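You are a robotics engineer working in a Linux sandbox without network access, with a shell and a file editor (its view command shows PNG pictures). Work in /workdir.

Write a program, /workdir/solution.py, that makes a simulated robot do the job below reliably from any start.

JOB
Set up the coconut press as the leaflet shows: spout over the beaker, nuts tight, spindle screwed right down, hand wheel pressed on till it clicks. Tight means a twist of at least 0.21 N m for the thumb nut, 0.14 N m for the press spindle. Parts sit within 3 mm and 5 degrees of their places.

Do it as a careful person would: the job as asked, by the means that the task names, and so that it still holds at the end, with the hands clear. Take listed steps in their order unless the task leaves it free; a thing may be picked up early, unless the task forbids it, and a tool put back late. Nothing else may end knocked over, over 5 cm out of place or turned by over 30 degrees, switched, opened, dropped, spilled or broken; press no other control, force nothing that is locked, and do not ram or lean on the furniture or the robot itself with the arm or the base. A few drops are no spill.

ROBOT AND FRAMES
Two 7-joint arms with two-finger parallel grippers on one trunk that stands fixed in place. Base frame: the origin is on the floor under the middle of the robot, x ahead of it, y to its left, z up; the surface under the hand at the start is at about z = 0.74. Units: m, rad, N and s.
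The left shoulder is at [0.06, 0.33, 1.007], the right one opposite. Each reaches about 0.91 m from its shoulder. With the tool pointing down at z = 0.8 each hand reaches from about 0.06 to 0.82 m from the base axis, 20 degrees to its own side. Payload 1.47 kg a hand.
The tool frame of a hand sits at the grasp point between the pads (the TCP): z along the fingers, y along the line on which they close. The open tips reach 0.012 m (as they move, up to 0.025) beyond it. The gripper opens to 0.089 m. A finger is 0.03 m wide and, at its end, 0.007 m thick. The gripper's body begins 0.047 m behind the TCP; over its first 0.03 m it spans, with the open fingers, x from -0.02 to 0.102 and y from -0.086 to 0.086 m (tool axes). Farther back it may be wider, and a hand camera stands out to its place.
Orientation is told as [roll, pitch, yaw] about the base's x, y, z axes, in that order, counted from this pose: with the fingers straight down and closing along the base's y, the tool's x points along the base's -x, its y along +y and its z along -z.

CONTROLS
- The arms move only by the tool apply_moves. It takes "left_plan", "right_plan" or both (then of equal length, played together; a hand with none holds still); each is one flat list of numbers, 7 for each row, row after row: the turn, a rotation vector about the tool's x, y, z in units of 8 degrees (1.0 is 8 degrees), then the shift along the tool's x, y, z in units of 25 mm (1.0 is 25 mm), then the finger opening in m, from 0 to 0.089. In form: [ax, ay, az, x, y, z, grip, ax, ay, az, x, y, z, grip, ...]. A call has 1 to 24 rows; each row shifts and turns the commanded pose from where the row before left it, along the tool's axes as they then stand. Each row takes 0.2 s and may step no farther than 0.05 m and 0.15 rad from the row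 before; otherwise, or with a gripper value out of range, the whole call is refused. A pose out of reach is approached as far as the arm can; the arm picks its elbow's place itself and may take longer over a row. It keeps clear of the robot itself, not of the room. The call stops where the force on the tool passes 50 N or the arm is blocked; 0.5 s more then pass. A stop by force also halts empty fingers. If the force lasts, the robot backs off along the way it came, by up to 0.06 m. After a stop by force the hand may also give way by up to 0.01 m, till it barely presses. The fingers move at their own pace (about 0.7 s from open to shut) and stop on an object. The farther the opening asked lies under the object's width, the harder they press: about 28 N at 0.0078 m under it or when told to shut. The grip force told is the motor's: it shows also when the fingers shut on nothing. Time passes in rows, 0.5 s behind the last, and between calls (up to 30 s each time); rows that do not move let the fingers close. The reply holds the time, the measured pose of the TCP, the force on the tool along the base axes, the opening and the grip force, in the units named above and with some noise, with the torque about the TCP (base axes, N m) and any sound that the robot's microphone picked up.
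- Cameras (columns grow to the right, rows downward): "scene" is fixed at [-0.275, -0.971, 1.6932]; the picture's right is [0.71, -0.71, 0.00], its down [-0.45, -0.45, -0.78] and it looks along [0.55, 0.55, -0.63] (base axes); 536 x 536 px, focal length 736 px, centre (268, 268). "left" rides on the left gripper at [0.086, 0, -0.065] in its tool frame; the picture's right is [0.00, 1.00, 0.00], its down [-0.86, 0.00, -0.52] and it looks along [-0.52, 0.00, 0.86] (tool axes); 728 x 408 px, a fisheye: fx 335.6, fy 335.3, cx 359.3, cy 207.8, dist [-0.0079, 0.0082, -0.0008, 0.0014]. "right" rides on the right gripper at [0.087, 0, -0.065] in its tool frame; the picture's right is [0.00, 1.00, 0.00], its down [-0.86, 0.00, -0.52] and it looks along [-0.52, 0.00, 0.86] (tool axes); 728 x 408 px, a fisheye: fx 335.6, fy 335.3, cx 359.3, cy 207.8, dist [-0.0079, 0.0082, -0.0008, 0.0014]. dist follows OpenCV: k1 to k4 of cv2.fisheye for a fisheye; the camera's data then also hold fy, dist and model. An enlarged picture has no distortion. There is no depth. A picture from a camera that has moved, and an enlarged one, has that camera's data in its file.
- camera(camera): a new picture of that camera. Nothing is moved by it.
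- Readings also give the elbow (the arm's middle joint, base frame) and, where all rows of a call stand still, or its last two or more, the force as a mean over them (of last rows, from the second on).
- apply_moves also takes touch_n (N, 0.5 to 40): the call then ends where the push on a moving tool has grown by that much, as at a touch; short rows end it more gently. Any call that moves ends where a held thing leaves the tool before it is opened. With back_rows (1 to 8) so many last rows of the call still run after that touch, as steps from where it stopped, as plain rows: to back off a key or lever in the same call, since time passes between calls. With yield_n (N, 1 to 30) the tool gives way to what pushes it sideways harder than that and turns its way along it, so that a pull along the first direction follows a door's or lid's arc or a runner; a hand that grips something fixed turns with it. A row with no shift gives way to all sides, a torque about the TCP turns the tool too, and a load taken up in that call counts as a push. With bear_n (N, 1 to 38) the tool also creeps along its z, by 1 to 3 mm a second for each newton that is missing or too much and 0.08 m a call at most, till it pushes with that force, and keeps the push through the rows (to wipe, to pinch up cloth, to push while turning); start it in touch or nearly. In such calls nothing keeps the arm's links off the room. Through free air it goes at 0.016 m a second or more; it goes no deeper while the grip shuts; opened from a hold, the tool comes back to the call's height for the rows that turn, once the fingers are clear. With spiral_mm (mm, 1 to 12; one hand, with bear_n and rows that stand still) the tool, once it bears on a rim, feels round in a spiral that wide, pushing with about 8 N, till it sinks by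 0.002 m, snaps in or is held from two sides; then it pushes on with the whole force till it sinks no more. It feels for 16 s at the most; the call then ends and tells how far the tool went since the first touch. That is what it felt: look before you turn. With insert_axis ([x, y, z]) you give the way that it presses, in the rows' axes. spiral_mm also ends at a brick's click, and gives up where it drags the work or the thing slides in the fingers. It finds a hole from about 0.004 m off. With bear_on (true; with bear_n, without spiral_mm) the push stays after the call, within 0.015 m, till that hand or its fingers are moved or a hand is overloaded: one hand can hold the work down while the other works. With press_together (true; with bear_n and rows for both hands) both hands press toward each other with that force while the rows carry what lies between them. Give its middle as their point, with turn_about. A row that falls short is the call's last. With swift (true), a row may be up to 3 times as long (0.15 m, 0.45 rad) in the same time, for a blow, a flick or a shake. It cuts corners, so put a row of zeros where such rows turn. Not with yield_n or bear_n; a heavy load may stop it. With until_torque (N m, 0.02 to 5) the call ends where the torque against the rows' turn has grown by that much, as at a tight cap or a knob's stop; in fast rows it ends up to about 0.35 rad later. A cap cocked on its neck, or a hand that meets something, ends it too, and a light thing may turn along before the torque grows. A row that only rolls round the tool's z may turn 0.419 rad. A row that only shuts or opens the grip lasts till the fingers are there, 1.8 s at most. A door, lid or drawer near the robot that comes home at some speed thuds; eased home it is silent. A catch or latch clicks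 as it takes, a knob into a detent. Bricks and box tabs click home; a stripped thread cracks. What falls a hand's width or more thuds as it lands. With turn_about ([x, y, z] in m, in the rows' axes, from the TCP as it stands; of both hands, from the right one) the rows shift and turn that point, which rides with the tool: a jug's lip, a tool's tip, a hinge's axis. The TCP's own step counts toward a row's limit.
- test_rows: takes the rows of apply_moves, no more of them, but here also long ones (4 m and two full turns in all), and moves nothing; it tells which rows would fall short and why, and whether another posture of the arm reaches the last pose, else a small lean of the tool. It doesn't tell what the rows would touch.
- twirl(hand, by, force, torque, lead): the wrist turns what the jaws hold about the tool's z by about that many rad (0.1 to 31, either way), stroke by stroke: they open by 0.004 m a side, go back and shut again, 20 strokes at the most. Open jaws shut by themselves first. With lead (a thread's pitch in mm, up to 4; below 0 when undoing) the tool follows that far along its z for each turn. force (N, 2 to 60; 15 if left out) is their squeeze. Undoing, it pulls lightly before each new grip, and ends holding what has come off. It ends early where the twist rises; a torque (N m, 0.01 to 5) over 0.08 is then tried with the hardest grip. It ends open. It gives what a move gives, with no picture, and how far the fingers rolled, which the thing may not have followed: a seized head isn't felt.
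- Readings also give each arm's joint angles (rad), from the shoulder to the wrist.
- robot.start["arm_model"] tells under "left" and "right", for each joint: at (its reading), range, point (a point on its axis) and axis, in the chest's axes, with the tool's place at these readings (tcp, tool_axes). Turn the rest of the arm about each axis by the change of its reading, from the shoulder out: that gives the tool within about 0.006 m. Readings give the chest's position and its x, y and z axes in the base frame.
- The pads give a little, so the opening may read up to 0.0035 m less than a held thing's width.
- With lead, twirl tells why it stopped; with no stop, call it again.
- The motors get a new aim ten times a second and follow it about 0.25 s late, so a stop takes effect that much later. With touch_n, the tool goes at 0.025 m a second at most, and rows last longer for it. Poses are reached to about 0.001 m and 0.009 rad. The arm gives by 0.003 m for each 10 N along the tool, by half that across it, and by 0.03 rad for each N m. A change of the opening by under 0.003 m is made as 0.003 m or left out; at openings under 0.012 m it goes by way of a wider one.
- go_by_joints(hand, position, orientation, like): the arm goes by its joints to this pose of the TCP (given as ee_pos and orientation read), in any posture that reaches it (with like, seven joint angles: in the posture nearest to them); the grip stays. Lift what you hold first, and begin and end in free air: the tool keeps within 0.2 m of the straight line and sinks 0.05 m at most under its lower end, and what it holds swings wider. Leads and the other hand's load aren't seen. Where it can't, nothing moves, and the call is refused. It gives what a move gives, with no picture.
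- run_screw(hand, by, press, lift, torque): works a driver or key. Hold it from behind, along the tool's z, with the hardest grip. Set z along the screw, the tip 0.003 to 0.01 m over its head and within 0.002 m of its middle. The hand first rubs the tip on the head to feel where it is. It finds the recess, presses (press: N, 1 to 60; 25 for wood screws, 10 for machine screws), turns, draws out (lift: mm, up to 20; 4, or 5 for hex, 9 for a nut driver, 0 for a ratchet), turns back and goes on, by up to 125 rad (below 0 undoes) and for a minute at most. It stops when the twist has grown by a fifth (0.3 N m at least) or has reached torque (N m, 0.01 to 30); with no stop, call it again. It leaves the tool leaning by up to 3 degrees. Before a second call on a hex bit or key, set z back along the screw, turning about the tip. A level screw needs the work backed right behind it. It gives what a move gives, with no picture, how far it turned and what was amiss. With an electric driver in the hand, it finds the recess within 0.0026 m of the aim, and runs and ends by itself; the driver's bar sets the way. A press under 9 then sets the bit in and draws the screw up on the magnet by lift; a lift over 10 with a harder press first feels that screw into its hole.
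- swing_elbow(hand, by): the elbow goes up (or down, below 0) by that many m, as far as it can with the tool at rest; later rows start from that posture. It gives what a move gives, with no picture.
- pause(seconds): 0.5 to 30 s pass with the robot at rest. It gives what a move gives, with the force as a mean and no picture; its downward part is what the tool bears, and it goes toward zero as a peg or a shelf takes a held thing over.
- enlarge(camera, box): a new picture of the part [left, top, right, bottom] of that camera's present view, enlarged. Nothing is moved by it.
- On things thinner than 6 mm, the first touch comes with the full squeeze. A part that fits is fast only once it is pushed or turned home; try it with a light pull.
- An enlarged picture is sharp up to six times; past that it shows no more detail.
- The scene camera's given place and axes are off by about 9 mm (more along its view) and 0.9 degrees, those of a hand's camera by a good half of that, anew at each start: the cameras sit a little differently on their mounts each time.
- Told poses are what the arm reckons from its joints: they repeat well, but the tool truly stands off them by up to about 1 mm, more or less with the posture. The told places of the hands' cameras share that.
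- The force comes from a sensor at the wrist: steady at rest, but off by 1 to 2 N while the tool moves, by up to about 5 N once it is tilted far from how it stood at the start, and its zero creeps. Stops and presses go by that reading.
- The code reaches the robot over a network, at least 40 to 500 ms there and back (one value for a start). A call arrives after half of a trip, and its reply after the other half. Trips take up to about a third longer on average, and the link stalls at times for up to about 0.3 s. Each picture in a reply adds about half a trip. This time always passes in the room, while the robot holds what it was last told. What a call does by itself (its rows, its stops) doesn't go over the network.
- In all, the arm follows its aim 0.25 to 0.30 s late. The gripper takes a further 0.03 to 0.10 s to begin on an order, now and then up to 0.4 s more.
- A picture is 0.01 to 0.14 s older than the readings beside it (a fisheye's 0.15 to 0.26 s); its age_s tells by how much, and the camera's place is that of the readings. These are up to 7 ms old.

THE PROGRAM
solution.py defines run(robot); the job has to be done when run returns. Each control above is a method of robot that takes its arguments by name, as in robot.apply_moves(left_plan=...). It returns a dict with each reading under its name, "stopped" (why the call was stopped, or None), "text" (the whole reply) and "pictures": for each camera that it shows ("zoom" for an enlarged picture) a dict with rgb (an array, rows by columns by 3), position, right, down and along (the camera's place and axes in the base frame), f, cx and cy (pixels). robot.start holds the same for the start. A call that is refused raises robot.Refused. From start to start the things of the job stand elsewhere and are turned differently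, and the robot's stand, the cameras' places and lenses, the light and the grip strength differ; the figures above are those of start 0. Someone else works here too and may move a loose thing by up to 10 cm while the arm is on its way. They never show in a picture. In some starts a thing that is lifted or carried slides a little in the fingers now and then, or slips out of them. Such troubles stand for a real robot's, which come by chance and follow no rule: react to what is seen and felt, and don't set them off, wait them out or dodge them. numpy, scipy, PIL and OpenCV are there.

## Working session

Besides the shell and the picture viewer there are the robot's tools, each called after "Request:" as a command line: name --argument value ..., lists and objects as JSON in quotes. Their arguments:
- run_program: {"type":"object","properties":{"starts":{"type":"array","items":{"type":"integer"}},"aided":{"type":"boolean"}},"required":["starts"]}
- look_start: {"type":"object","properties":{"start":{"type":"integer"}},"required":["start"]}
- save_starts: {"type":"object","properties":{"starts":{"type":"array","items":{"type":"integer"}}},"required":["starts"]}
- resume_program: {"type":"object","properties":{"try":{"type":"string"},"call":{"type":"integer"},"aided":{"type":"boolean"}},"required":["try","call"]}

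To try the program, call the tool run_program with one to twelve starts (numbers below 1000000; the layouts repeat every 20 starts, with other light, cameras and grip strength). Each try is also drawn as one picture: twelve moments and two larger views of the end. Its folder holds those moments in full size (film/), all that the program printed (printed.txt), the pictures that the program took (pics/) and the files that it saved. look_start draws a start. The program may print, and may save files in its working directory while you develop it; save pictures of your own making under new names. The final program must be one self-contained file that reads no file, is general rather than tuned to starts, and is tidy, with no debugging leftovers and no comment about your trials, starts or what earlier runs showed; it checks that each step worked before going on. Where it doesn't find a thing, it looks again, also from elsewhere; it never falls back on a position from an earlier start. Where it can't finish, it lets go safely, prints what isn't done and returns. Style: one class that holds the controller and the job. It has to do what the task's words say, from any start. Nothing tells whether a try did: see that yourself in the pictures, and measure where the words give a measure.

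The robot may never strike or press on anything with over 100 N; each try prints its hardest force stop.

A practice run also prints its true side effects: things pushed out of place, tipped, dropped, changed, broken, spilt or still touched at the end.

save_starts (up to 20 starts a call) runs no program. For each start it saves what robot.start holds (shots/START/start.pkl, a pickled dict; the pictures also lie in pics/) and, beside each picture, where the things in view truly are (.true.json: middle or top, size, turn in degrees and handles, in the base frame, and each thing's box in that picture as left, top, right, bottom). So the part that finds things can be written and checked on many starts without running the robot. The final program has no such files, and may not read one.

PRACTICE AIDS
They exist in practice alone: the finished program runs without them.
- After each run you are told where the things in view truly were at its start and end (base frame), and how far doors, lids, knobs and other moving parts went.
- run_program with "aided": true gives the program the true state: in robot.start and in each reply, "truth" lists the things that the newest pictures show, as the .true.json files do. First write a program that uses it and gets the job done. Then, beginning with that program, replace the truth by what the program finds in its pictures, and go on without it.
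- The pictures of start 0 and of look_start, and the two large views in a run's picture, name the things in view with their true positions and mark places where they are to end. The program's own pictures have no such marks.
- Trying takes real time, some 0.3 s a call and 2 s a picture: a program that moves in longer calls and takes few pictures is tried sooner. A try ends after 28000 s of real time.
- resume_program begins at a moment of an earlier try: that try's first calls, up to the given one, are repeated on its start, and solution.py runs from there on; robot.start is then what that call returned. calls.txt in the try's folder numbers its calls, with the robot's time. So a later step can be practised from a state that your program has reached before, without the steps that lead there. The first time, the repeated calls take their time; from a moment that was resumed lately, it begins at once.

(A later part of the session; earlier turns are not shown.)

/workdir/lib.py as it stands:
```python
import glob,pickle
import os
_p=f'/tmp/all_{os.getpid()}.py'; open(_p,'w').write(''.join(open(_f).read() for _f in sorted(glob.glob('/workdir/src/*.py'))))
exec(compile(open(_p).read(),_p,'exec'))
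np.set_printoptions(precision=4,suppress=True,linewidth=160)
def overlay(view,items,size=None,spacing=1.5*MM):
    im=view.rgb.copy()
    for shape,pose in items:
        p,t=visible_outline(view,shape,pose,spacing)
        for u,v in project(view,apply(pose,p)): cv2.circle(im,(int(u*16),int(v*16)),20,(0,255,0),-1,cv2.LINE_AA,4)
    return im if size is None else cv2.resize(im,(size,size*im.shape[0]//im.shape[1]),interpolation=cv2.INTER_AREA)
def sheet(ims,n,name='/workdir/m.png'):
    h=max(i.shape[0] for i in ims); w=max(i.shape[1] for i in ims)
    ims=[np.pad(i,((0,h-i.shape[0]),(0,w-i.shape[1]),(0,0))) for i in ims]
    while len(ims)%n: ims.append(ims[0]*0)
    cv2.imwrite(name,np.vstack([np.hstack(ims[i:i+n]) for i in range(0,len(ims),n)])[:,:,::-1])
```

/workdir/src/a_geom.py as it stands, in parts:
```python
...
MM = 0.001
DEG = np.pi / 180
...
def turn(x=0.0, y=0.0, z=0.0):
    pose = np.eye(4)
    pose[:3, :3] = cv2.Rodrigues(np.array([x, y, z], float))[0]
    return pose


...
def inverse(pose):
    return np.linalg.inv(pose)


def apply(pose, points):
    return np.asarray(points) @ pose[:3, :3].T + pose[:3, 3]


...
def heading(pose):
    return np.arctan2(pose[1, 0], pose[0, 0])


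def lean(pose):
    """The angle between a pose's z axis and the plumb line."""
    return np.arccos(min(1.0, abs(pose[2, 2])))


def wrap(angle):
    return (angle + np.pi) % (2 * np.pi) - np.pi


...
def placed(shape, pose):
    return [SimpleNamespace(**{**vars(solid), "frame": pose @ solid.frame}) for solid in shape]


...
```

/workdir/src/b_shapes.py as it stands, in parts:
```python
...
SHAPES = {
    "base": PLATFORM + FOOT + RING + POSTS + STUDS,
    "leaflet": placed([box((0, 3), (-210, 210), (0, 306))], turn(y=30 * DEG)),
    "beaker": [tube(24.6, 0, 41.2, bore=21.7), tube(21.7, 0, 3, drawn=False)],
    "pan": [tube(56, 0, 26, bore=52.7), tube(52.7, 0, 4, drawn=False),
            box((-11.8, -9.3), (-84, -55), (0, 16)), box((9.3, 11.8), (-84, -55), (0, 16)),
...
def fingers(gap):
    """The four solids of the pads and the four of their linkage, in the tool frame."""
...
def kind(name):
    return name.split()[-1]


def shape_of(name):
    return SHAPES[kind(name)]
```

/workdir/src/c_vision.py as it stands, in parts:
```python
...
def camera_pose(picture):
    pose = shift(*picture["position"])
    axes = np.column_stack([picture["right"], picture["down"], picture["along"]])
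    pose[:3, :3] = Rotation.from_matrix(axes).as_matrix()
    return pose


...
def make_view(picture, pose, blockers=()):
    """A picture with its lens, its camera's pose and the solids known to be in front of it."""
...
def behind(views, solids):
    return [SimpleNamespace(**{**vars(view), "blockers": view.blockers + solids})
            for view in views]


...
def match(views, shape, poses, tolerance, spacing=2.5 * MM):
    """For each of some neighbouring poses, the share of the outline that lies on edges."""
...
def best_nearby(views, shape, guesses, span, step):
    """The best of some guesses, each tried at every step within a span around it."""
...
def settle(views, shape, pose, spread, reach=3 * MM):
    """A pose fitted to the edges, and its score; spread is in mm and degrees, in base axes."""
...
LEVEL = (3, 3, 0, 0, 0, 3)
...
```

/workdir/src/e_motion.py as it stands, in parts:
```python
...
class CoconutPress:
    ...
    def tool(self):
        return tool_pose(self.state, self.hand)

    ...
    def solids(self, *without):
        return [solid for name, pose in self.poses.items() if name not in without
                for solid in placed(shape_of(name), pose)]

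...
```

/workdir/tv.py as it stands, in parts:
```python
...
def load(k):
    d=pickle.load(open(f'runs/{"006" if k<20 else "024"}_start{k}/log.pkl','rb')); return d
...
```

Request:
run_program --starts '[9,3,28]' --aided true

```text
start 9: the program ran to its end; ended at 500 s after 271 calls; force stops 0; side effects: none; picture: runs/025_start9/film.png
truly, at the start (base frame, m): coconut press base middle [0.406, 0.087, 0.838], turned 87.0 degrees; milk beaker middle [0.366, 0.258, 0.76], turned -14.0 degrees; spout pan middle [0.584, 0.323, 0.753], turned -98.0 degrees; press basket middle [0.757, 0.391, 0.771], turned 138.0 degrees; grated coconut cake middle [0.435, 0.491, 0.768], turned -63.0 degrees; pressing plate middle [0.597, 0.084, 0.759], turned 141.0 degrees; cross bar middle [0.582, -0.282, 0.75], turned -81.0 degrees; thumb nut middle [0.465, -0.176, 0.748], turned -109.0 degrees; thumb nut middle [0.369, -0.253, 0.748], turned 151.0 degrees; press spindle middle [0.386, -0.095, 0.752], turned 107.0 degrees; hand wheel middle [0.474, -0.312, 0.756], turned -149.0 degrees; spindle holder middle [0.525, -0.11, 0.755], turned -90.0 degrees; coconut dish middle [0.435, 0.491, 0.745], turned -63.0 degrees
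truly, at the end (base frame, m): coconut press base middle [0.406, 0.087, 0.838], turned 87.0 degrees; milk beaker middle [0.469, 0.083, 0.775], turned -61.0 degrees; spout pan middle [0.389, 0.088, 0.819], turned 90.0 degrees; press basket middle [0.375, 0.088, 0.841], turned 60.0 degrees; grated coconut cake middle [0.381, 0.082, 0.834], turned -141.0 degrees; pressing plate middle [0.597, 0.084, 0.759], turned 141.0 degrees; cross bar middle [0.582, -0.282, 0.75], turned -81.0 degrees; thumb nut middle [0.465, -0.176, 0.748], turned -109.0 degrees; thumb nut middle [0.369, -0.253, 0.748], turned 151.0 degrees; press spindle middle [0.386, -0.095, 0.752], turned 107.0 degrees; hand wheel middle [0.474, -0.312, 0.756], turned -149.0 degrees; coconut dish middle [0.435, 0.491, 0.745], turned -63.0 degrees
Trying again: the cake doesn't go into the basket.
Stopped: the cake was not found. Not done: cake, plate, bar, first nut, second nut, spindle, wheel.

start 3: the program ran to its end; ended at 570 s after 282 calls; force stops 0; side effects: none; picture: runs/025_start3/film.png
truly, at the start (base frame, m): coconut press base middle [0.598, -0.03, 0.838], turned -180.0 degrees; milk beaker middle [0.378, 0.148, 0.76], turned 92.0 degrees; spout pan middle [0.568, 0.196, 0.753], turned 98.0 degrees; press basket middle [0.672, 0.443, 0.771], turned 109.0 degrees; grated coconut cake middle [0.525, 0.357, 0.768], turned -80.0 degrees; pressing plate middle [0.417, 0.015, 0.759], turned -124.0 degrees; cross bar middle [0.75, -0.375, 0.75], turned -147.0 degrees; thumb nut middle [0.463, -0.363, 0.748], turned 110.0 degrees; thumb nut middle [0.524, -0.458, 0.748], turned -48.0 degrees; press spindle middle [0.572, -0.182, 0.752], turned 16.0 degrees; hand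 wheel middle [0.368, -0.182, 0.756], turned -41.0 degrees; spindle holder middle [0.525, -0.26, 0.755], turned -90.0 degrees; coconut dish middle [0.525, 0.357, 0.745], turned -80.0 degrees
truly, at the end (base frame, m): coconut press base middle [0.598, -0.03, 0.838], turned -180.0 degrees; milk beaker middle [0.598, 0.032, 0.775], turned 32.0 degrees; spout pan middle [0.602, -0.047, 0.819], turned 166.0 degrees; press basket middle [0.599, -0.06, 0.841], turned 110.0 degrees; grated coconut cake middle [0.605, -0.057, 0.834], turned -108.0 degrees; pressing plate middle [0.417, 0.015, 0.759], turned -124.0 degrees; cross bar middle [0.75, -0.375, 0.75], turned -147.0 degrees; thumb nut middle [0.463, -0.363, 0.748], turned 110.0 degrees; thumb nut middle [0.524, -0.458, 0.748], turned -48.0 degrees; press spindle middle [0.572, -0.182, 0.752], turned 16.0 degrees; hand wheel middle [0.368, -0.182, 0.756], turned -41.0 degrees; coconut dish middle [0.525, 0.357, 0.745], turned -80.0 degrees; spindle holder middle [0.525, -0.26, 0.755], turned -90.0 degrees
Trying again: the cake doesn't go into the basket.
Trying again: the fingers met something on their way to the cake.
Stopped: the cake was not found. Not done: cake, plate, bar, first nut, second nut, spindle, wheel.

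start 28: the program ran to its end; ended at 481 s after 259 calls; force stops 0; side effects: none; picture: runs/025_start28/film.png
truly, at the start (base frame, m): coconut press base middle [0.481, -0.046, 0.838], turned -88.0 degrees; milk beaker middle [0.348, 0.127, 0.76], turned 135.0 degrees; spout pan middle [0.558, 0.181, 0.753], turned -89.0 degrees; press basket middle [0.546, 0.384, 0.771], turned -147.0 degrees; grated coconut cake middle [0.355, 0.322, 0.768], turned -97.0 degrees; pressing plate middle [0.324, -0.251, 0.759], turned -117.0 degrees; cross bar middle [0.564, -0.285, 0.75], turned -97.0 degrees; thumb nut middle [0.341, -0.431, 0.748], turned 44.0 degrees; thumb nut middle [0.292, -0.509, 0.748], turned -68.0 degrees; press spindle middle [0.419, -0.32, 0.752], turned -113.0 degrees; hand wheel middle [0.452, -0.461, 0.756], turned 175.0 degrees; coconut dish middle [0.355, 0.322, 0.745], turned -97.0 degrees; green sample pot middle [0.505, -0.94, 0.762], turned -90.0 degrees; spindle holder middle [0.475, -0.26, 0.755], turned -90.0 degrees
truly, at the end (base frame, m): coconut press base middle [0.481, -0.046, 0.838], turned -88.0 degrees; milk beaker middle [0.418, -0.049, 0.775], turned 78.0 degrees; spout pan middle [0.499, -0.045, 0.819], turned -88.0 degrees; press basket middle [0.514, -0.046, 0.841], turned -159.0 degrees; grated coconut cake middle [0.519, -0.051, 0.834], turned -155.0 degrees; pressing plate middle [0.324, -0.251, 0.759], turned -117.0 degrees; cross bar middle [0.564, -0.285, 0.75], turned -97.0 degrees; thumb nut middle [0.341, -0.431, 0.748], turned 44.0 degrees; thumb nut middle [0.292, -0.509, 0.748], turned -68.0 degrees; press spindle middle [0.419, -0.32, 0.752], turned -113.0 degrees; hand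 wheel middle [0.452, -0.461, 0.756], turned 175.0 degrees; coconut dish middle [0.355, 0.322, 0.745], turned -97.0 degrees; spindle holder middle [0.475, -0.26, 0.755], turned -90.0 degrees
Trying again: the fingers met something on their way to the cake.
Stopped: the cake was not found. Not done: cake, plate, bar, first nut, second nut, spindle, wheel.
```

```bash
cd /workdir && for k in 9 3 28; do echo == $k; grep -v '^  ' runs/025_start$k/log.txt | sed 's/ true \[[^]]*\]//' | cut -c1-170; done
```

```text
== 9
#4 t12/16 > take_stock 0.5
calib score 0.63
#47 < calibrate_camera right [-3.6 -7.5 -5.8] [-1.5  2.9 -1. ] err [0.3 0.  0. ] lean 0.0/0 yaw 0.0 (3.2s)
calib score 0.631
#67 < calibrate_camera left [-0.7  1.3 -2.1] [-9.6  1.  -4.2] err [0.4 0.7 0. ] lean 0.0/0 yaw 0.2 (4.7s)
#67 t115/218 > place beaker
#67 < plan beaker left grasp 2 cost 1.43 take 45 give -90  (8.0s)
#74 < measure beaker 0.87 err [0.4 0.1 0.5] lean 0.0/0 (0.4s)
#77 < measure beaker 0.79 err [0.2 0.3 0.5] lean 0.0/0 (0.4s)
#85 < measure_hold beaker 0.79 slid [-1.4  0.3  1.5] [ 0.2  0.2 -0. ] err [-1.2  0.  -1.3] lean 0.1/0 (0.5s)
#85 < measure base 0.64 err [0.6 0.4 0. ] lean 0.0/0 yaw 0.2 (0.8s)
#88 < measure_hold beaker 0.82 slid [-1.6  0.3  1.3] [ 0.3  0.  -0.1] err [-1.2  0.  -1.3] lean 0.3/0 (0.5s)
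#88 < measure base 0.50 err [ 0.1 -0.6  0. ] lean 0.0/0 yaw 0.3 (0.8s)
#91 < sink 3.5 (0.0s)
#94 < measure_hold beaker 0.86 slid [-1.   0.4  1.1] [ 0.4  1.7 -0.1] err [-1.5 -0.1 -1.1] lean 1.7/2 (0.7s)
#97 < sink 3.0 (0.0s)
#100 < measure_hold beaker 0.86 slid [-0.8 -0.1  1. ] [ 0.5  3.2 -0.1] err [-1.1  0.1 -0.5] lean 1.8/2 (0.7s)
#103 < sink 3.8 (0.0s)
#106 < measure_hold beaker 0.85 slid [-0.4 -0.1  1.2] [ 0.5  3.7 -0.1] err [-1.6  0.5 -0.7] lean 0.6/1 (0.8s)
#109 < sink 3.0 (0.0s)
#112 < measure_hold beaker 0.84 slid [-0.3  0.2  0.8] [ 0.6  5.2 -0.1] err [-1.9 -0.6 -1.3] lean 1.4/1 (0.8s)
#115 < sink 3.3 (0.0s)
#118 < measure_hold beaker 0.87 slid [ 0.2 -0.2  0.8] [ 0.5  6.4 -0.1] err [-1.7 -0.4 -1.2] lean 1.2/1 (0.7s)
#120 < sink 0.1 (0.0s)
#124 < is_seated beaker True off [-0.4 -0.   0. ] ['0.87 z14.0 l0.0', '0.90 z15.5 l1.1'] err [-0.7  0.5 -0.5] lean 0.0/0 (0.7s)
#124 t233/429 > place pan
#124 < plan pan left grasp 1 cost 0.82 take 0 give 0  (1.1s)
#129 < measure pan 0.64 err [0.4 0.8 0. ] lean 0.0/0 yaw -1.8 (0.5s)
#132 < measure pan 0.51 err [0.5 0.6 0. ] lean 0.0/0 yaw -2.3 (0.3s)
#140 < measure_hold pan 0.52 slid [-1.4  0.5  0.5] [ 0.2 -0.1 -0.4] err [0.4 0.6 0.2] lean 0.5/0 yaw -2.0 (0.5s)
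#140 < measure base 0.58 err [-0.2  0.5  0. ] lean 0.0/0 yaw 0.2 (0.5s)
#143 < measure_hold pan 0.56 slid [-1.4  0.9 -0. ] [ 0.  -0.2 -0.5] err [-0.4  0.7  0. ] lean 0.1/0 yaw -2.0 (0.5s)
#143 < measure base 0.64 err [-1.1  0.6  0. ] lean 0.0/0 yaw 0.0 (0.4s)
#145 < sink 1.2 (0.0s)
#149 < is_seated pan True off [ 0.2 -0.4  0. ] ['0.66 z66.0 l0.0', '0.64 z65.8 l0.3'] err [-0.1 -0.   0. ] lean 0.0/0 yaw -2.9 (0.7s)
#149 t280/522 > place basket
#149 < plan basket left grasp 0 cost 0.98 take 15 give -150  (8.4s)
#155 < measure basket 0.75 err [0.3 1.1 0. ] lean 0.0/0 (0.6s)
#158 < measure basket 0.67 err [-0.1  0.8  0. ] lean 0.0/0 (0.4s)
#165 < measure_hold basket 0.76 slid [-0.6 -0.9  0.8] [0.5 0.2 0. ] err [ 0.1  0.4 -0.1] lean 0.7/0 (0.6s)
#165 < measure pan 0.44 err [0.2 0.1 0. ] lean 0.0/0 yaw -2.9 (0.3s)
#168 < measure_hold basket 0.79 slid [-0.8 -1.1  0.6] [0.6 0.1 0. ] err [-0.5  0.5  0.2] lean 0.2/0 (0.6s)
#168 < measure pan 0.52 err [-0.3 -0.1  0. ] lean 0.0/0 yaw -3.0 (0.4s)
#170 < sink 0.5 (0.0s)
#174 < is_seated basket True off [0.3 0.2 0. ] ['0.75 z70.0 l0.0', '0.76 z69.8 l0.4'] err [-0.   0.9  0. ] lean 0.0/0 (0.7s)
#174 t336/631 > place cake
#174 < plan cake left grasp 0 cost 1.05 take 30 give -135  (1.4s)
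#180 < measure cake 0.73 err [0.1 0.1 0. ] lean 0.0/0 (0.5s)
#183 < measure cake 0.61 err [-0.  -0.2  0. ] lean 0.0/0 (0.5s)
#191 < measure_hold cake 0.45 slid [-11.8   0.1   7.7] [ 0.2 -4.5  0. ] err [-5.8  6.8 -7.1] lean 4.7/0 (0.6s)
#191 < measure basket 0.66 err [0.4 1.  0. ] lean 0.0/0 (0.4s)
#194 < measure_hold cake 0.47 slid [-12.3  -0.2   7.7] [ 0.3 -4.6  0. ] err [-5.7  6.5 -7.7] lean 0.3/5 (0.6s)
#194 < measure basket 0.70 err [-0.1  0.9  0. ] lean 0.0/0 (0.4s)
#196 t382/703 > free_hand 
#198 t386/711 > find_again cake
#267 !! find_again the cake was not found
#267 !! place the cake was not found
#267 t490/864 > free_hand 
== 3
#4 t12/18 > take_stock 0.5
calib score 0.646
#47 < calibrate_camera right [ 2.9 -0.7  1.4] [ -3.4  -4.7 -11.7] err [-0.7 -0.   0. ] lean 0.0/0 yaw 0.7 (4.0s)
calib score 0.655
#67 < calibrate_camera left [-3.8  5.6  5.2] [-4.3  1.2  5.8] err [-0.2 -0.4  0. ] lean 0.0/0 yaw 0.1 (5.8s)
#67 t123/228 > place beaker
#67 < plan beaker left grasp 0 cost 1.29 take -30 give 90  (7.5s)
#72 < measure beaker 0.89 err [0.4 0.2 0.5] lean 0.0/0 (0.5s)
#75 < measure beaker 0.83 err [ 0.7 -0.1  0.5] lean 0.0/0 (0.5s)
#82 < measure_hold beaker 0.80 slid [-0.7 -0.1  0.7] [-0. -0.  0.] err [-0.2  0.8 -0.5] lean 0.2/0 (0.5s)
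#82 < measure base 0.71 err [-0.4 -0.3  0. ] lean 0.0/0 yaw 0.1 (0.9s)
#85 < measure_hold beaker 0.78 slid [-0.3  0.1  0.5] [-0.2  0.3  0. ] err [ 0.2 -0.4 -0.8] lean 0.7/0 (0.5s)
#85 < measure base 0.69 err [-0.5 -0.4  0. ] lean 0.0/0 yaw 0.1 (0.9s)
#87 < sink 0.5 (0.0s)
#91 < is_seated beaker True off [0.3 0.2 0. ] ['0.81 z14.0 l0.0', '0.88 z15.9 l1.6'] err [-0.3  0.5 -0.5] lean 0.0/0 (0.6s)
#91 t199/349 > place pan
#91 < plan pan right grasp 1 cost 1.42 take 0 give 0  (1.4s)
#99 < measure pan 0.61 err [-1.   4.5  0. ] lean 0.0/0 yaw 16.1 (0.6s)
#102 < measure pan 0.59 err [-0.7  4.3  0. ] lean 0.0/0 yaw 15.5 (0.3s)
#109 < measure_hold pan 0.57 slid [-1.7  0.1  1.2] [-0.1 -0.2 -0.7] err [-5.2  1.2 -0.1] lean 0.2/1 yaw 14.7 (0.5s)
#109 < measure base 0.56 err [-1. -0.  0.] lean 0.0/0 yaw 0.7 (0.5s)
#112 < measure_hold pan 0.56 slid [-1.6  0.3  1.1] [-0.3 -0.2 -0.8] err [-4.8  1.5  0.2] lean 0.1/0 yaw 14.9 (0.5s)
#112 < measure base 0.69 err [-0.8 -0.4  0. ] lean 0.0/0 yaw 0.6 (0.5s)
#114 < sink 0.1 (0.0s)
#118 < is_seated pan True off [0.8 0.3 0. ] ['0.64 z66.0 l0.0', '0.64 z66.0 l0.2'] err [-3.9  0.6  0. ] lean 0.0/0 yaw 14.6 (0.7s)
#118 t257/449 > place basket
#118 < plan basket left grasp 0 cost 0.72 take 30 give -150  (7.8s)
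#126 < measure basket 0.81 err [-0.1  0.1  0. ] lean 0.0/0 (0.4s)
#129 < measure basket 0.77 err [-0.3  0.4  0. ] lean 0.0/0 (0.4s)
#136 < measure_hold basket 0.76 slid [ 0.1 -0.6  2.9] [ 0.1 -0.4 -0. ] err [ 0.4 -0.6  0. ] lean 0.6/1 (0.5s)
#136 < measure pan 0.42 err [-3.8 -0.1  0. ] lean 0.0/0 yaw 15.3 (0.3s)
#139 < measure_hold basket 0.78 slid [-0.  -1.3  3.3] [ 0.3 -0.4 -0. ] err [ 0.2 -0.2 -0.4] lean 0.2/0 (0.5s)
#139 < measure pan 0.47 err [-3.7 -0.   0. ] lean 0.0/0 yaw 14.7 (0.4s)
#141 < sink -0.6 (0.0s)
#145 < is_seated basket True off [ 0.8 -0.   0. ] ['0.85 z70.0 l0.0', '0.88 z69.6 l0.2'] err [ 0.3 -0.   0. ] lean 0.0/0 (0.7s)
#145 t317/565 > place cake
#145 < plan cake left grasp 0 cost 1.16 take 0 give 135  (1.8s)
#150 < measure cake 0.75 err [0.8 0.1 0. ] lean 0.0/0 (0.5s)
#153 < measure cake 0.63 err [1.  0.3 0. ] lean 0.0/0 (0.5s)
#160 < measure_hold cake 0.50 slid [-2.1  2.4  1.7] [-0.3 -1.5 -0. ] err [-2.4 -1.4 -0.8] lean 1.3/0 (0.5s)
#160 < measure basket 0.78 err [ 0.  -0.1  0. ] lean 0.0/0 (0.3s)
#163 < measure_hold cake 0.37 slid [-0.4  2.4  0.1] [-0.2 -1.5 -0. ] err [-1.  -2.4  0.7] lean 0.4/2 (0.6s)
#163 < measure basket 0.73 err [ 0.6 -0.2  0. ] lean 0.0/0 (0.4s)
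#165 t359/640 > free_hand 
#171 t376/674 > find_again cake
#176 < plan cake right grasp 0 cost 1.18 take 45 give -135  (2.1s)
#184 < measure cake 0.50 err [0.6 1.7 4. ] lean 0.0/0 (0.5s)
#187 < measure cake 0.41 err [1.4 4.  4. ] lean 0.0/0 (0.5s)
#194 < measure_hold cake 0.47 slid [-12.3  -0.8  12. ] [ 0.8 -4.5  0. ] err [-6.5 -5.3 -6.4] lean 4.5/0 (0.5s)
#194 < measure basket 0.76 err [-0.3  0.3  0. ] lean 0.0/0 (0.3s)
#197 < measure_hold cake 0.42 slid [-11.9  -1.1  11.7] [ 1.1 -4.4  0. ] err [-5.9 -4.7 -7.2] lean 0.3/4 (0.5s)
#197 < measure basket 0.76 err [0.  0.5 0. ] lean 0.0/0 (0.4s)
#203 < is_seated cake False off [ 5.8  5.7 -1.3] ['0.41 z70.0 l0.0', '0.52 z68.7 l5.0'] err [-1.  -0.6 -1.4] lean 5.0/0 (0.6s)
#203 < plan cake right grasp 0 cost 1.02 take 150 give -150  (2.5s)
#208 < measure cake 0.54 err [-0.3  2.1 -1.4] lean 5.0/0 (0.5s)
#209 t451/812 > free_hand 
#210 t454/817 > find_again cake
#278 !! find_again the cake was not found
#278 !! place the cake was not found
#278 t560/968 > free_hand 
== 28
#4 t11/15 > take_stock 0.5
calib score 0.632
#47 < calibrate_camera right [-3.6 -2.2  1.1] [ 4.3 -2.4  4. ] err [0.5 0.7 0. ] lean 0.0/0 yaw 0.1 (3.5s)
calib score 0.623
#67 < calibrate_camera left [0.4 7.3 5.1] [ -2.3 -10.   -4.5] err [-0.1  1.1  0. ] lean 0.0/0 yaw -0.0 (4.7s)
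#67 t111/198 > place beaker
#67 < plan beaker right grasp 0 cost 1.22 take 60 give 90  (5.5s)
#76 < measure beaker 0.86 err [0.  0.9 0.5] lean 0.0/0 (0.5s)
#79 < measure beaker 0.84 err [0.1 0.5 0.5] lean 0.0/0 (0.5s)
#86 < measure_hold beaker 0.75 slid [-1.1 -0.2  1.5] [0.2 0.  0. ] err [-0.9 -0.3 -0.5] lean 0.2/0 (0.4s)
#86 < measure base 0.75 err [-0.   0.9  0. ] lean 0.0/0 yaw 0.1 (0.8s)
#89 < measure_hold beaker 0.76 slid [ 0.7 -0.5  0.7] [0.2 0.9 0. ] err [ 0.5  0.5 -0.5] lean 0.7/0 (0.5s)
#89 < measure base 0.75 err [-0.2  0.4  0. ] lean 0.0/0 yaw 0.3 (0.9s)
#91 < sink 1.5 (0.0s)
#95 < is_seated beaker True off [-0.6 -0.1  0. ] ['0.86 z14.0 l0.0', '0.90 z16.1 l1.5'] err [-0.4  0.9 -0.5] lean 0.0/0 (0.5s)
#95 t196/339 > place pan
#95 < plan pan left grasp 0 cost 0.99 take 0 give 0  (1.7s)
#104 < measure pan 0.73 err [-0.4 -0.2  0. ] lean 0.0/0 yaw 0.0 (0.5s)
#107 < measure pan 0.63 err [-0.2 -0.8  0. ] lean 0.0/0 yaw 0.3 (0.3s)
#115 < measure_hold pan 0.61 slid [-0.2 -0.7  1.3] [ 0.  -0.5 -0.3] err [-1.1 -0.4 -0.6] lean 0.4/0 yaw 0.5 (0.5s)
#115 < measure base 0.57 err [-0.1  0.3  0. ] lean 0.0/0 yaw -0.1 (0.5s)
#118 < measure_hold pan 0.59 slid [ 0.1 -1.1  1.6] [ 0.4 -0.3 -0.2] err [-0.7 -0.2 -0.6] lean 0.3/1 yaw -0.1 (0.5s)
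#118 < measure base 0.69 err [ 0.  -0.4  0. ] lean 0.0/0 yaw -0.1 (0.5s)
#120 < sink -0.6 (0.0s)
#124 < is_seated pan True off [0.5 0.5 0. ] ['0.69 z66.0 l0.0', '0.71 z65.9 l0.5'] err [-1.2 -0.4  0. ] lean 0.0/0 yaw 0.0 (0.7s)
#124 t250/438 > place basket
#124 < plan basket left grasp 0 cost 0.60 take -45 give 30  (3.3s)
#130 < measure basket 0.80 err [-0.2 -1.   0. ] lean 0.0/0 (0.5s)
#133 < measure basket 0.70 err [ 0.  -1.1  0. ] lean 0.0/0 (0.4s)
#141 < measure_hold basket 0.68 slid [ 0.2 -0.8  1.3] [ 0.1 -0.5 -0. ] err [-1.2 -0.2 -0.4] lean 0.7/0 (0.4s)
#141 < measure pan 0.44 err [-0.8 -0.1  0. ] lean 0.0/0 yaw 0.0 (0.2s)
#144 < measure_hold basket 0.76 slid [ 0.5 -1.2  0.8] [ 0.3 -0.3 -0. ] err [-0.9 -0.1  0.2] lean 0.1/0 (0.5s)
#144 < measure pan 0.66 err [-1.  -0.5  0. ] lean 0.0/0 yaw 0.0 (0.4s)
#146 < sink -0.2 (0.0s)
#150 < is_seated basket True off [-0.1  1.1  0. ] ['0.77 z70.0 l0.0', '0.76 z70.0 l0.1'] err [-0.1  0.1  0. ] lean 0.0/0 (0.8s)
#150 t300/543 > place cake
#150 < plan cake left grasp 0 cost 1.09 take 0 give 30  (1.1s)
#155 < measure cake 0.71 err [ 0.4 -0.1  0. ] lean 0.0/0 (0.5s)
#158 < measure cake 0.51 err [ 0.8 -0.5  0. ] lean 0.0/0 (0.5s)
#166 < measure_hold cake 0.46 slid [-11.3   0.1   7.9] [-0.3 -5.2 -0. ] err [-4.5  7.1 -6.1] lean 5.4/0 (0.5s)
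#166 < measure basket 0.74 err [-0.5  0.5  0. ] lean 0.0/0 (0.3s)
#169 < measure_hold cake 0.46 slid [-11.7   0.5   8.3] [-0.6 -5.4 -0. ] err [-5.   6.2 -7.2] lean 0.4/5 (0.5s)
#169 < measure basket 0.70 err [-0.4 -0.1  0. ] lean 0.0/0 (0.4s)
#175 < is_seated cake False off [ 0.2  1.8 -2.1] ['0.31 z70.0 l0.0', '0.45 z67.9 l8.4'] err [-4.2  5.9 -2.4] lean 8.4/0 (0.7s)
#175 < plan cake right grasp 0 cost 1.01 take 150 give 30  (2.2s)
#184 < measure cake 0.45 err [-1.6 -0.4 -2.4] lean 8.4/0 (0.4s)
#185 t369/671 > free_hand 
#186 t372/675 > find_again cake
#255 !! find_again the cake was not found
#255 !! place the cake was not found
#255 t471/823 > free_hand 
```

```bash
cd /workdir && ls runs/025_start9 runs/025_start9/pics | head -40; ls runs/025_start9/pics | wc -l; head -c 600 runs/025_start9/pics/$(ls runs/025_start9/pics | grep zoom | grep json | head -1); head -5 runs/025_start9/calls.txt | cut -c1-200
```

```text
runs/025_start9:
calls.txt
film
film.png
log.txt
pics
printed.txt
snap.pkl
solution.py

runs/025_start9/pics:
000_left.json
000_left.png
000_right.json
000_right.png
000_scene.json
000_scene.png
010_left.json
010_left.png
015_left.json
015_left.png
020_left.json
020_left.png
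029_right.json
029_right.png
034_right.json
034_right.png
039_right.json
039_right.png
044_zoom.json
044_zoom.png
049_zoom.json
049_zoom.png
054_zoom.json
054_zoom.png
059_zoom.json
059_zoom.png
070_zoom.json
070_zoom.png
075_zoom.json
112
{"position": [0.3859, -0.0411, 1.1057], "right": [-0.9859, 0.1673, -0.0022], "down": [0.1422, 0.8443, 0.5168], "along": [0.0883, 0.5092, -0.8561], "f": 537.3, "cx": 371.2, "cy": 412.3, "age_s": 0.231}1 2.2 s apply_moves
2 5.9 s go_by_joints
3 7.8 s apply_moves
4 11.7 s go_by_joints
5 14.2 s apply_moves
```

```bash
cd /workdir && cat > rl.py <<'E'
from lib import *
import json,time
from PIL import Image
class Run:
    def __init__(s,name):
        s.dir=glob.glob(f'/workdir/runs/{name}')[0]; s.snap=pickle.load(open(s.dir+'/snap.pkl','rb'))
        fs=sorted([f for f in glob.glob(s.dir+'/pics/*.png') if '/000_' not in f],key=lambda f:int(f.split('/')[-1].split('_')[0]))
        assert len(fs)==len(s.snap),(len(fs),len(s.snap))
        s.file=dict(zip(sorted(s.snap),fs))
    def get(s,n):
        n=max(k for k in s.snap if k<=n); d=SimpleNamespace(**s.snap[n]); f=s.file[n]
        p=json.load(open(f[:-4]+'.json')); p['rgb']=np.array(Image.open(f).convert('RGB'))
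        d.view=make_view(p,camera_pose(p)@d.corr[d.hand],placed(fingers(d.gap),d.tool)); d.file=f; d.n=n
        d.solids=lambda *w:[x for k,q in d.poses.items() if k not in w for x in placed(shape_of(k),q)]
        return d
CENTRE={'base':(0,-.0313,.098),'pan':(0,-.015,.013),'beaker':(0,0,.0205),'basket':(0,0,.031),'cake':(0,0,.024),'plate':(0,0,.019),'bar':(0,0,.0105),'nut':(0,0,.008),'spindle':(0,0,.0365),'wheel':(0,0,.016),'holder':(0,0,.015)}
def truth_of(d,name,pose):
    T=[t for t in d.truth if t['name'].split()[-1]==kind(name)]
    c=apply(pose,CENTRE[kind(name)]); return min(T,key=lambda t:np.linalg.norm(c-t['centre'])) if T else None
def terr(d,name,pose):
    t=truth_of(d,name,pose)
    if t is None: return np.full(5,np.nan)
    return np.round(np.r_[(apply(pose,CENTRE[kind(name)])-t['centre'])*1000,wrap(heading(pose)-t['yaw']*DEG)/DEG,lean(pose)/DEG],1)
E
cat > t.py <<'E'
from rl import *
ims=[]
for r,ns in (('025_start9',(183,191,194)),('025_start3',(153,160,163))):
    R=Run(r)
    for n in ns:
        d=R.get(n); print(d.n,d.file,d.view.rgb.shape)
        pose=d.tool@inverse(d.load.grasp.pose) if d.load else d.poses['cake']
        ims.append(overlay(d.view,[(SHAPES['cake'],pose)],600,3*MM))
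sheet(ims,3)
E
python3 t.py
```

```text
183 /workdir/runs/025_start9/pics/217_zoom.png (728, 728, 3)
191 /workdir/runs/025_start9/pics/226_zoom.png (728, 728, 3)
194 /workdir/runs/025_start9/pics/229_zoom.png (728, 728, 3)
153 /workdir/runs/025_start3/pics/185_zoom.png (728, 728, 3)
160 /workdir/runs/025_start3/pics/193_zoom.png (728, 728, 3)
163 /workdir/runs/025_start3/pics/196_zoom.png (728, 728, 3)
```

View /workdir/m.png

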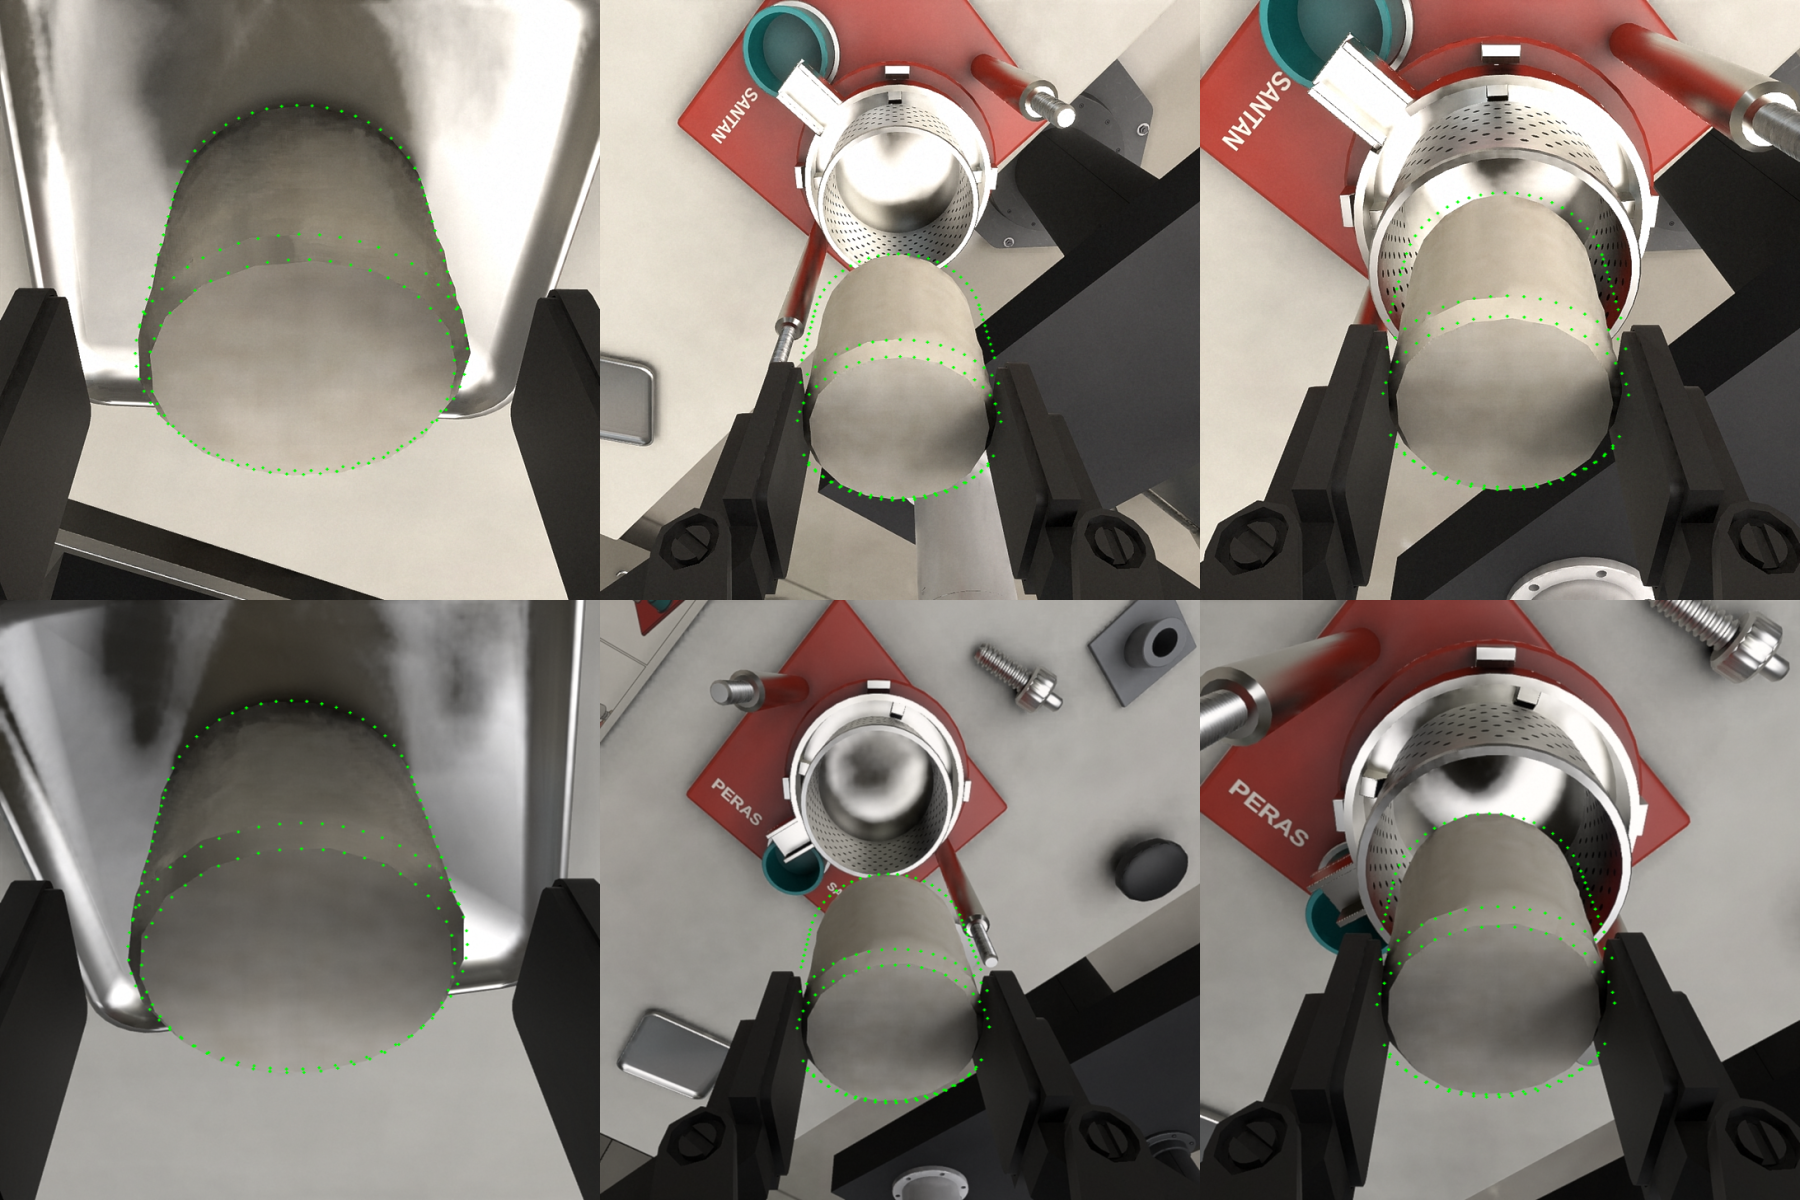

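```bash
cd /workdir && cat > raw.sh <<'E'
#!/bin/bash
# raw.sh run from to
awk -v a=$2 -v b=$3 '{n=$1; sub("#","",n); if(n+0>=a && n+0<=b) print}' runs/$1/log.txt | grep -v " enlarge " | sed 's/stopped in row \([0-9]*\) ([a-z]* hand): the force on the tool changed by as much as was asked[^}]*/touch \1/; s/ J \[[^]]*\]//; s/ apply / /' | cut -c1-${4:-230}
E
chmod +x raw.sh; ./raw.sh 025_start9 76 124
```

```text
#77 < measure beaker 0.79 err [0.2 0.3 0.5] lean 0.0/0 true [0.366, 0.258, 0.76] (0.4s)
  #78 t168 l  p [367.2 258.7  39.3] o [0.002, -0.21, -2.356] F [0.0, 0.2, 0.3] M [-0.03, -0.01, 0.01] g 49.7 18.9 
  #79 t170 l  p [367.2 258.7  44.5] o [0.002, -0.21, -2.356] F [0.0, 0.2, -0.2] M [-0.02, -0.01, 0.0] g 49.7 19.2 
  #80 t172 l  p [377.8 269.5 118. ] o [0.002, -0.21, -2.356] F [0.0, 0.0, -0.3] M [0.0, -0.01, -0.01] g 49.7 19.2 
  #81 t174 l  p [377.6 269.2 299.8] o [0.002, -0.21, -2.356] F [0.1, 0.3, -0.2] M [-0.02, 0.02, 0.0] g 49.7 18.7 
  #82 t177 l  p [470.2  84.4 299.3] o [0.002, -0.211, 3.093] F [-0.1, 0.1, -0.1] M [-0.01, -0.02, 0.0] g 49.7 19.5 
  #83 t178 l  p [470.4  84.3 299.3] o [0.002, -0.213, 3.093] F [-0.2, 0.2, 0.0] M [-0.02, -0.03, 0.01] g 49.7 18.7 
#85 < measure_hold beaker 0.79 slid [-1.4  0.3  1.5] [ 0.2  0.2 -0. ] err [-1.2  0.  -1.3] lean 0.1/0 true [0.469, 0.084, 1.021] (0.5s)
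#85 < measure base 0.64 err [0.6 0.4 0. ] lean 0.0/0 yaw 0.2 true [0.406, 0.087, 0.838] (0.8s)
  #86 t186 l  p [471.5  84.4  68.9] o [0.002, -0.213, 3.093] F [-0.2, -0.1, 0.0] M [0.02, -0.03, 0.0] g 49.7 18.8 
#88 < measure_hold beaker 0.82 slid [-1.6  0.3  1.3] [ 0.3  0.  -0.1] err [-1.2  0.  -1.3] lean 0.3/0 true [0.47, 0.084, 0.791] (0.5s)
#88 < measure base 0.50 err [ 0.1 -0.6  0. ] lean 0.0/0 yaw 0.3 true [0.406, 0.087, 0.838] (0.8s)
  #89 t190 l  p [471.6  82.9  69.1] o [0.002, -0.213, 3.093] F [-0.2, 0.3, -0.1] M [-0.03, -0.03, 0.0] g 49.7 19.2 
  #90 t192 l {'touch_n': 4} p [471.4  83.8  57.9] o [0.0, -0.211, 3.093] F [0.0, 0.0, -0.3] M [0.0, 0.0, -0.01] g 49.7 16.8 {'stopped': "touch 7}
  #91 t193 l {'touch_n': 4} p [471.4  83.3  57.5] o [0.0, -0.211, 3.093] F [0.1, 0.2, 0.3] M [0.0, 0.0, 0.0] g 49.7 16.4 {'stopped': "touch 2}
#91 < sink 3.5 (0.0s)
  #92 t194 l  p [471.2  83.3  60.4] o [0.0, -0.211, 3.093] F [0.1, 0.2, -0.2] M [-0.02, 0.02, -0.01] g 49.7 16.7 
#94 < measure_hold beaker 0.86 slid [-1.   0.4  1.1] [ 0.4  1.7 -0.1] err [-1.5 -0.1 -1.1] lean 1.7/2 true [0.47, 0.083, 0.782] (0.7s)
  #95 t198 l  p [472.3  83.7  60.4] o [0.009, -0.246, 3.091] F [0.0, 0.1, 0.2] M [-0.02, -0.02, 0.0] g 49.7 16.2 
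  #96 t199 l {'touch_n': 4} p [471.8  84.1  57. ] o [0.007, -0.248, 3.093] F [0.3, 0.0, -0.2] M [0.01, 0.04, 0.0] g 49.7 16.8 {'stopped': "touch 3}
  #97 t200 l {'touch_n': 4} p [471.6  84.1  56.8] o [0.007, -0.246, 3.093] F [0.0, 0.4, 0.2] M [-0.02, 0.01, 0.0] g 49.7 16.4 {'stopped': "touch 2}
#97 < sink 3.0 (0.0s)
  #98 t201 l  p [472.3  83.3  59.8] o [0.007, -0.234, 3.092] F [0.2, 0.1, 0.0] M [-0.01, 0.03, -0.01] g 49.7 16.4 
#100 < measure_hold beaker 0.86 slid [-0.8 -0.1  1. ] [ 0.5  3.2 -0.1] err [-1.1  0.1 -0.5] lean 1.8/2 true [0.47, 0.083, 0.781] (0.7s)
  #101 t205 l  p [473.3  83.8  59.7] o [0.009, -0.263, 3.091] F [0.2, 0.2, -0.1] M [-0.02, 0.02, 0.01] g 49.7 16.8 
  #102 t206 l {'touch_n': 4} p [473.4  82.9  57.6] o [0.009, -0.263, 3.091] F [0.1, 0.1, 0.5] M [-0.01, 0.0, 0.01] g 49.7 16.8 {'stopped': "touch 3}
  #103 t207 l {'touch_n': 4} p [474.2  83.5  57.5] o [0.009, -0.263, 3.091] F [0.0, 0.2, 0.9] M [-0.01, -0.03, 0.0] g 49.7 16.6 {'stopped': "touch 3}
#103 < sink 3.8 (0.0s)
  #104 t208 l  p [474.3  83.6  60.8] o [0.009, -0.263, 3.091] F [-0.1, 0.2, -0.1] M [-0.02, -0.03, 0.0] g 49.7 16.6 
#106 < measure_hold beaker 0.85 slid [-0.4 -0.1  1.2] [ 0.5  3.7 -0.1] err [-1.6  0.5 -0.7] lean 0.6/1 true [0.472, 0.083, 0.782] (0.8s)
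  #107 t212 l  p [473.1  84.4  60.6] o [0.009, -0.276, 3.091] F [0.0, 0.1, -0.3] M [-0.01, 0.0, 0.0] g 49.7 16.6 
  #108 t213 l {'touch_n': 4} p [472.5  84.1  57.1] o [0.009, -0.276, 3.091] F [0.2, 0.3, 0.0] M [-0.03, 0.03, 0.02] g 49.7 16.2 {'stopped': "touch 4}
  #109 t214 l {'touch_n': 4} p [472.5  84.1  56.9] o [0.009, -0.276, 3.091] F [0.3, 0.1, 0.0] M [0.0, 0.03, 0.0] g 49.7 16.0 {'stopped': "touch 3}
#109 < sink 3.0 (0.0s)
  #110 t216 l  p [472.6  83.8  59.9] o [0.009, -0.276, 3.091] F [0.1, 0.0, 0.0] M [0.01, -0.01, 0.0] g 49.7 16.4 
#112 < measure_hold beaker 0.84 slid [-0.3  0.2  0.8] [ 0.6  5.2 -0.1] err [-1.9 -0.6 -1.3] lean 1.4/1 true [0.47, 0.084, 0.782] (0.8s)
  #113 t219 l  p [473.2  84.6  59.8] o [0.01, -0.3, 3.089] F [0.1, 0.4, 0.3] M [-0.06, -0.01, 0.01] g 49.7 16.1 
  #114 t220 l {'touch_n': 4} p [472.8  84.9  57.8] o [0.01, -0.3, 3.091] F [0.1, 0.3, 0.3] M [-0.04, -0.01, 0.01] g 49.7 16.5 {'stopped': "touch 3}
  #115 t222 l {'touch_n': 4} p [472.8  84.7  56.8] o [0.01, -0.3, 3.091] F [-0.3, 0.1, 0.4] M [-0.04, -0.03, 0.01] g 49.7 16.9 {'stopped': "touch 3}
#115 < sink 3.3 (0.0s)
  #116 t223 l  p [473.1  84.6  60. ] o [0.01, -0.3, 3.091] F [0.0, 0.2, 0.0] M [-0.02, -0.02, 0.01] g 49.7 16.7 
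#118 < measure_hold beaker 0.87 slid [ 0.2 -0.2  0.8] [ 0.5  6.4 -0.1] err [-1.7 -0.4 -1.2] lean 1.2/1 true [0.47, 0.085, 0.782] (0.7s)
  #119 t226 l  p [473.   83.1  59.8] o [0.012, -0.316, 3.089] F [0.1, 0.2, 0.1] M [-0.02, -0.01, 0.01] g 49.7 16.2 
  #120 t228 l {'touch_n': 4} p [472.3  83.4  53.6] o [0.012, -0.317, 3.089] F [-0.3, 0.5, 0.8] M [-0.04, -0.05, 0.02] g 49.7 16.2 {'stopped': "touch 4}
#120 < sink 0.1 (0.0s)
  #121 t229 l  p [472.3  83.4  53.6] o [0.012, -0.316, 3.089] F [0.0, 0.4, 0.3] M [-0.05, -0.01, 0.02] g 62.0 0.1 
  #122 t232 l  p [495.6  83.1 124.9] o [0.012, -0.316, 3.089] F [0.0, 0.2, 0.5] M [-0.03, -0.02, 0.0] g 62.0 0.1 
#124 < is_seated beaker True off [-0.4 -0.   0. ] ['0.87 z14.0 l0.0', '0.90 z15.5 l1.1'] err [-0.7  0.5 -0.5] lean 0.0/0 true [0.469, 0.083, 0.775] (0.7s)
#124 t233/429 > place pan
#124 < plan pan left grasp 1 cost 0.82 take 0 give 0  (1.1s)
```

```bash
cd /workdir && cat > t.py <<'E'
from rl import *
ims=[]
for r,ns in (('025_start9',(129,132,149)),('025_start3',(99,102,118)),('025_start28',(104,107,124))):
    R=Run(r)
    for n in ns:
        d=R.get(n); v=behind([d.view],d.solids('pan')); S=SHAPES['pan']
        p,s=settle(v,S,best_nearby(v,S,[d.poses['pan']],4*MM,MM),LEVEL)
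        ys=np.arange(-30,30.1,.5); sc=match(v,S,[p@turn(z=y*DEG) for y in ys],.7*MM)
        q,s2=settle(v,S,p@turn(z=ys[sc.argmax()]*DEG),LEVEL,MM)
        print(r,n,terr(d,'pan',p),round(s,2),terr(d,'pan',q),round(s2,2))
        if r!='025_start28': ims.append(overlay(d.view,[(S,q)],600,3*MM))
sheet(ims,3)
E
python3 t.py
```

```text
025_start9 129 [0.3 0.3 0.  0.5 0. ] 0.7 [0.3 0.2 0.  0.5 0. ] 0.7
025_start9 132 [ 0.5  0.6  0.  -2.3  0. ] 0.51 [ 0.4  0.   0.  -0.   0. ] 0.56
025_start9 149 [-0.4 -0.4  1.2 -3.3  0.1] 0.56 [-0.4  0.5  1.2 -0.2  0.1] 0.62
025_start3 99 [-1.   4.5  0.  16.1  0. ] 0.61 [-0.9  4.3  0.  15.5  0. ] 0.62
025_start3 102 [-0.7  4.3  0.  15.5  0. ] 0.59 [-0.7  4.3  0.  15.5  0. ] 0.59
025_start3 118 [-3.9  0.7 -0.  14.6  0.1] 0.64 [-3.9  0.7 -0.  14.6  0.1] 0.64
025_start28 104 [-0.4 -0.2  0.   0.   0. ] 0.73 [-0.4 -0.2  0.   0.   0. ] 0.73
025_start28 107 [-0.2 -0.8  0.   0.3  0. ] 0.63 [-0.2 -0.8  0.   0.3  0. ] 0.63
025_start28 124 [-1.3 -0.3 -0.5 -0.   0.3] 0.69 [-1.3 -0.3 -0.5 -0.   0.3] 0.69
```

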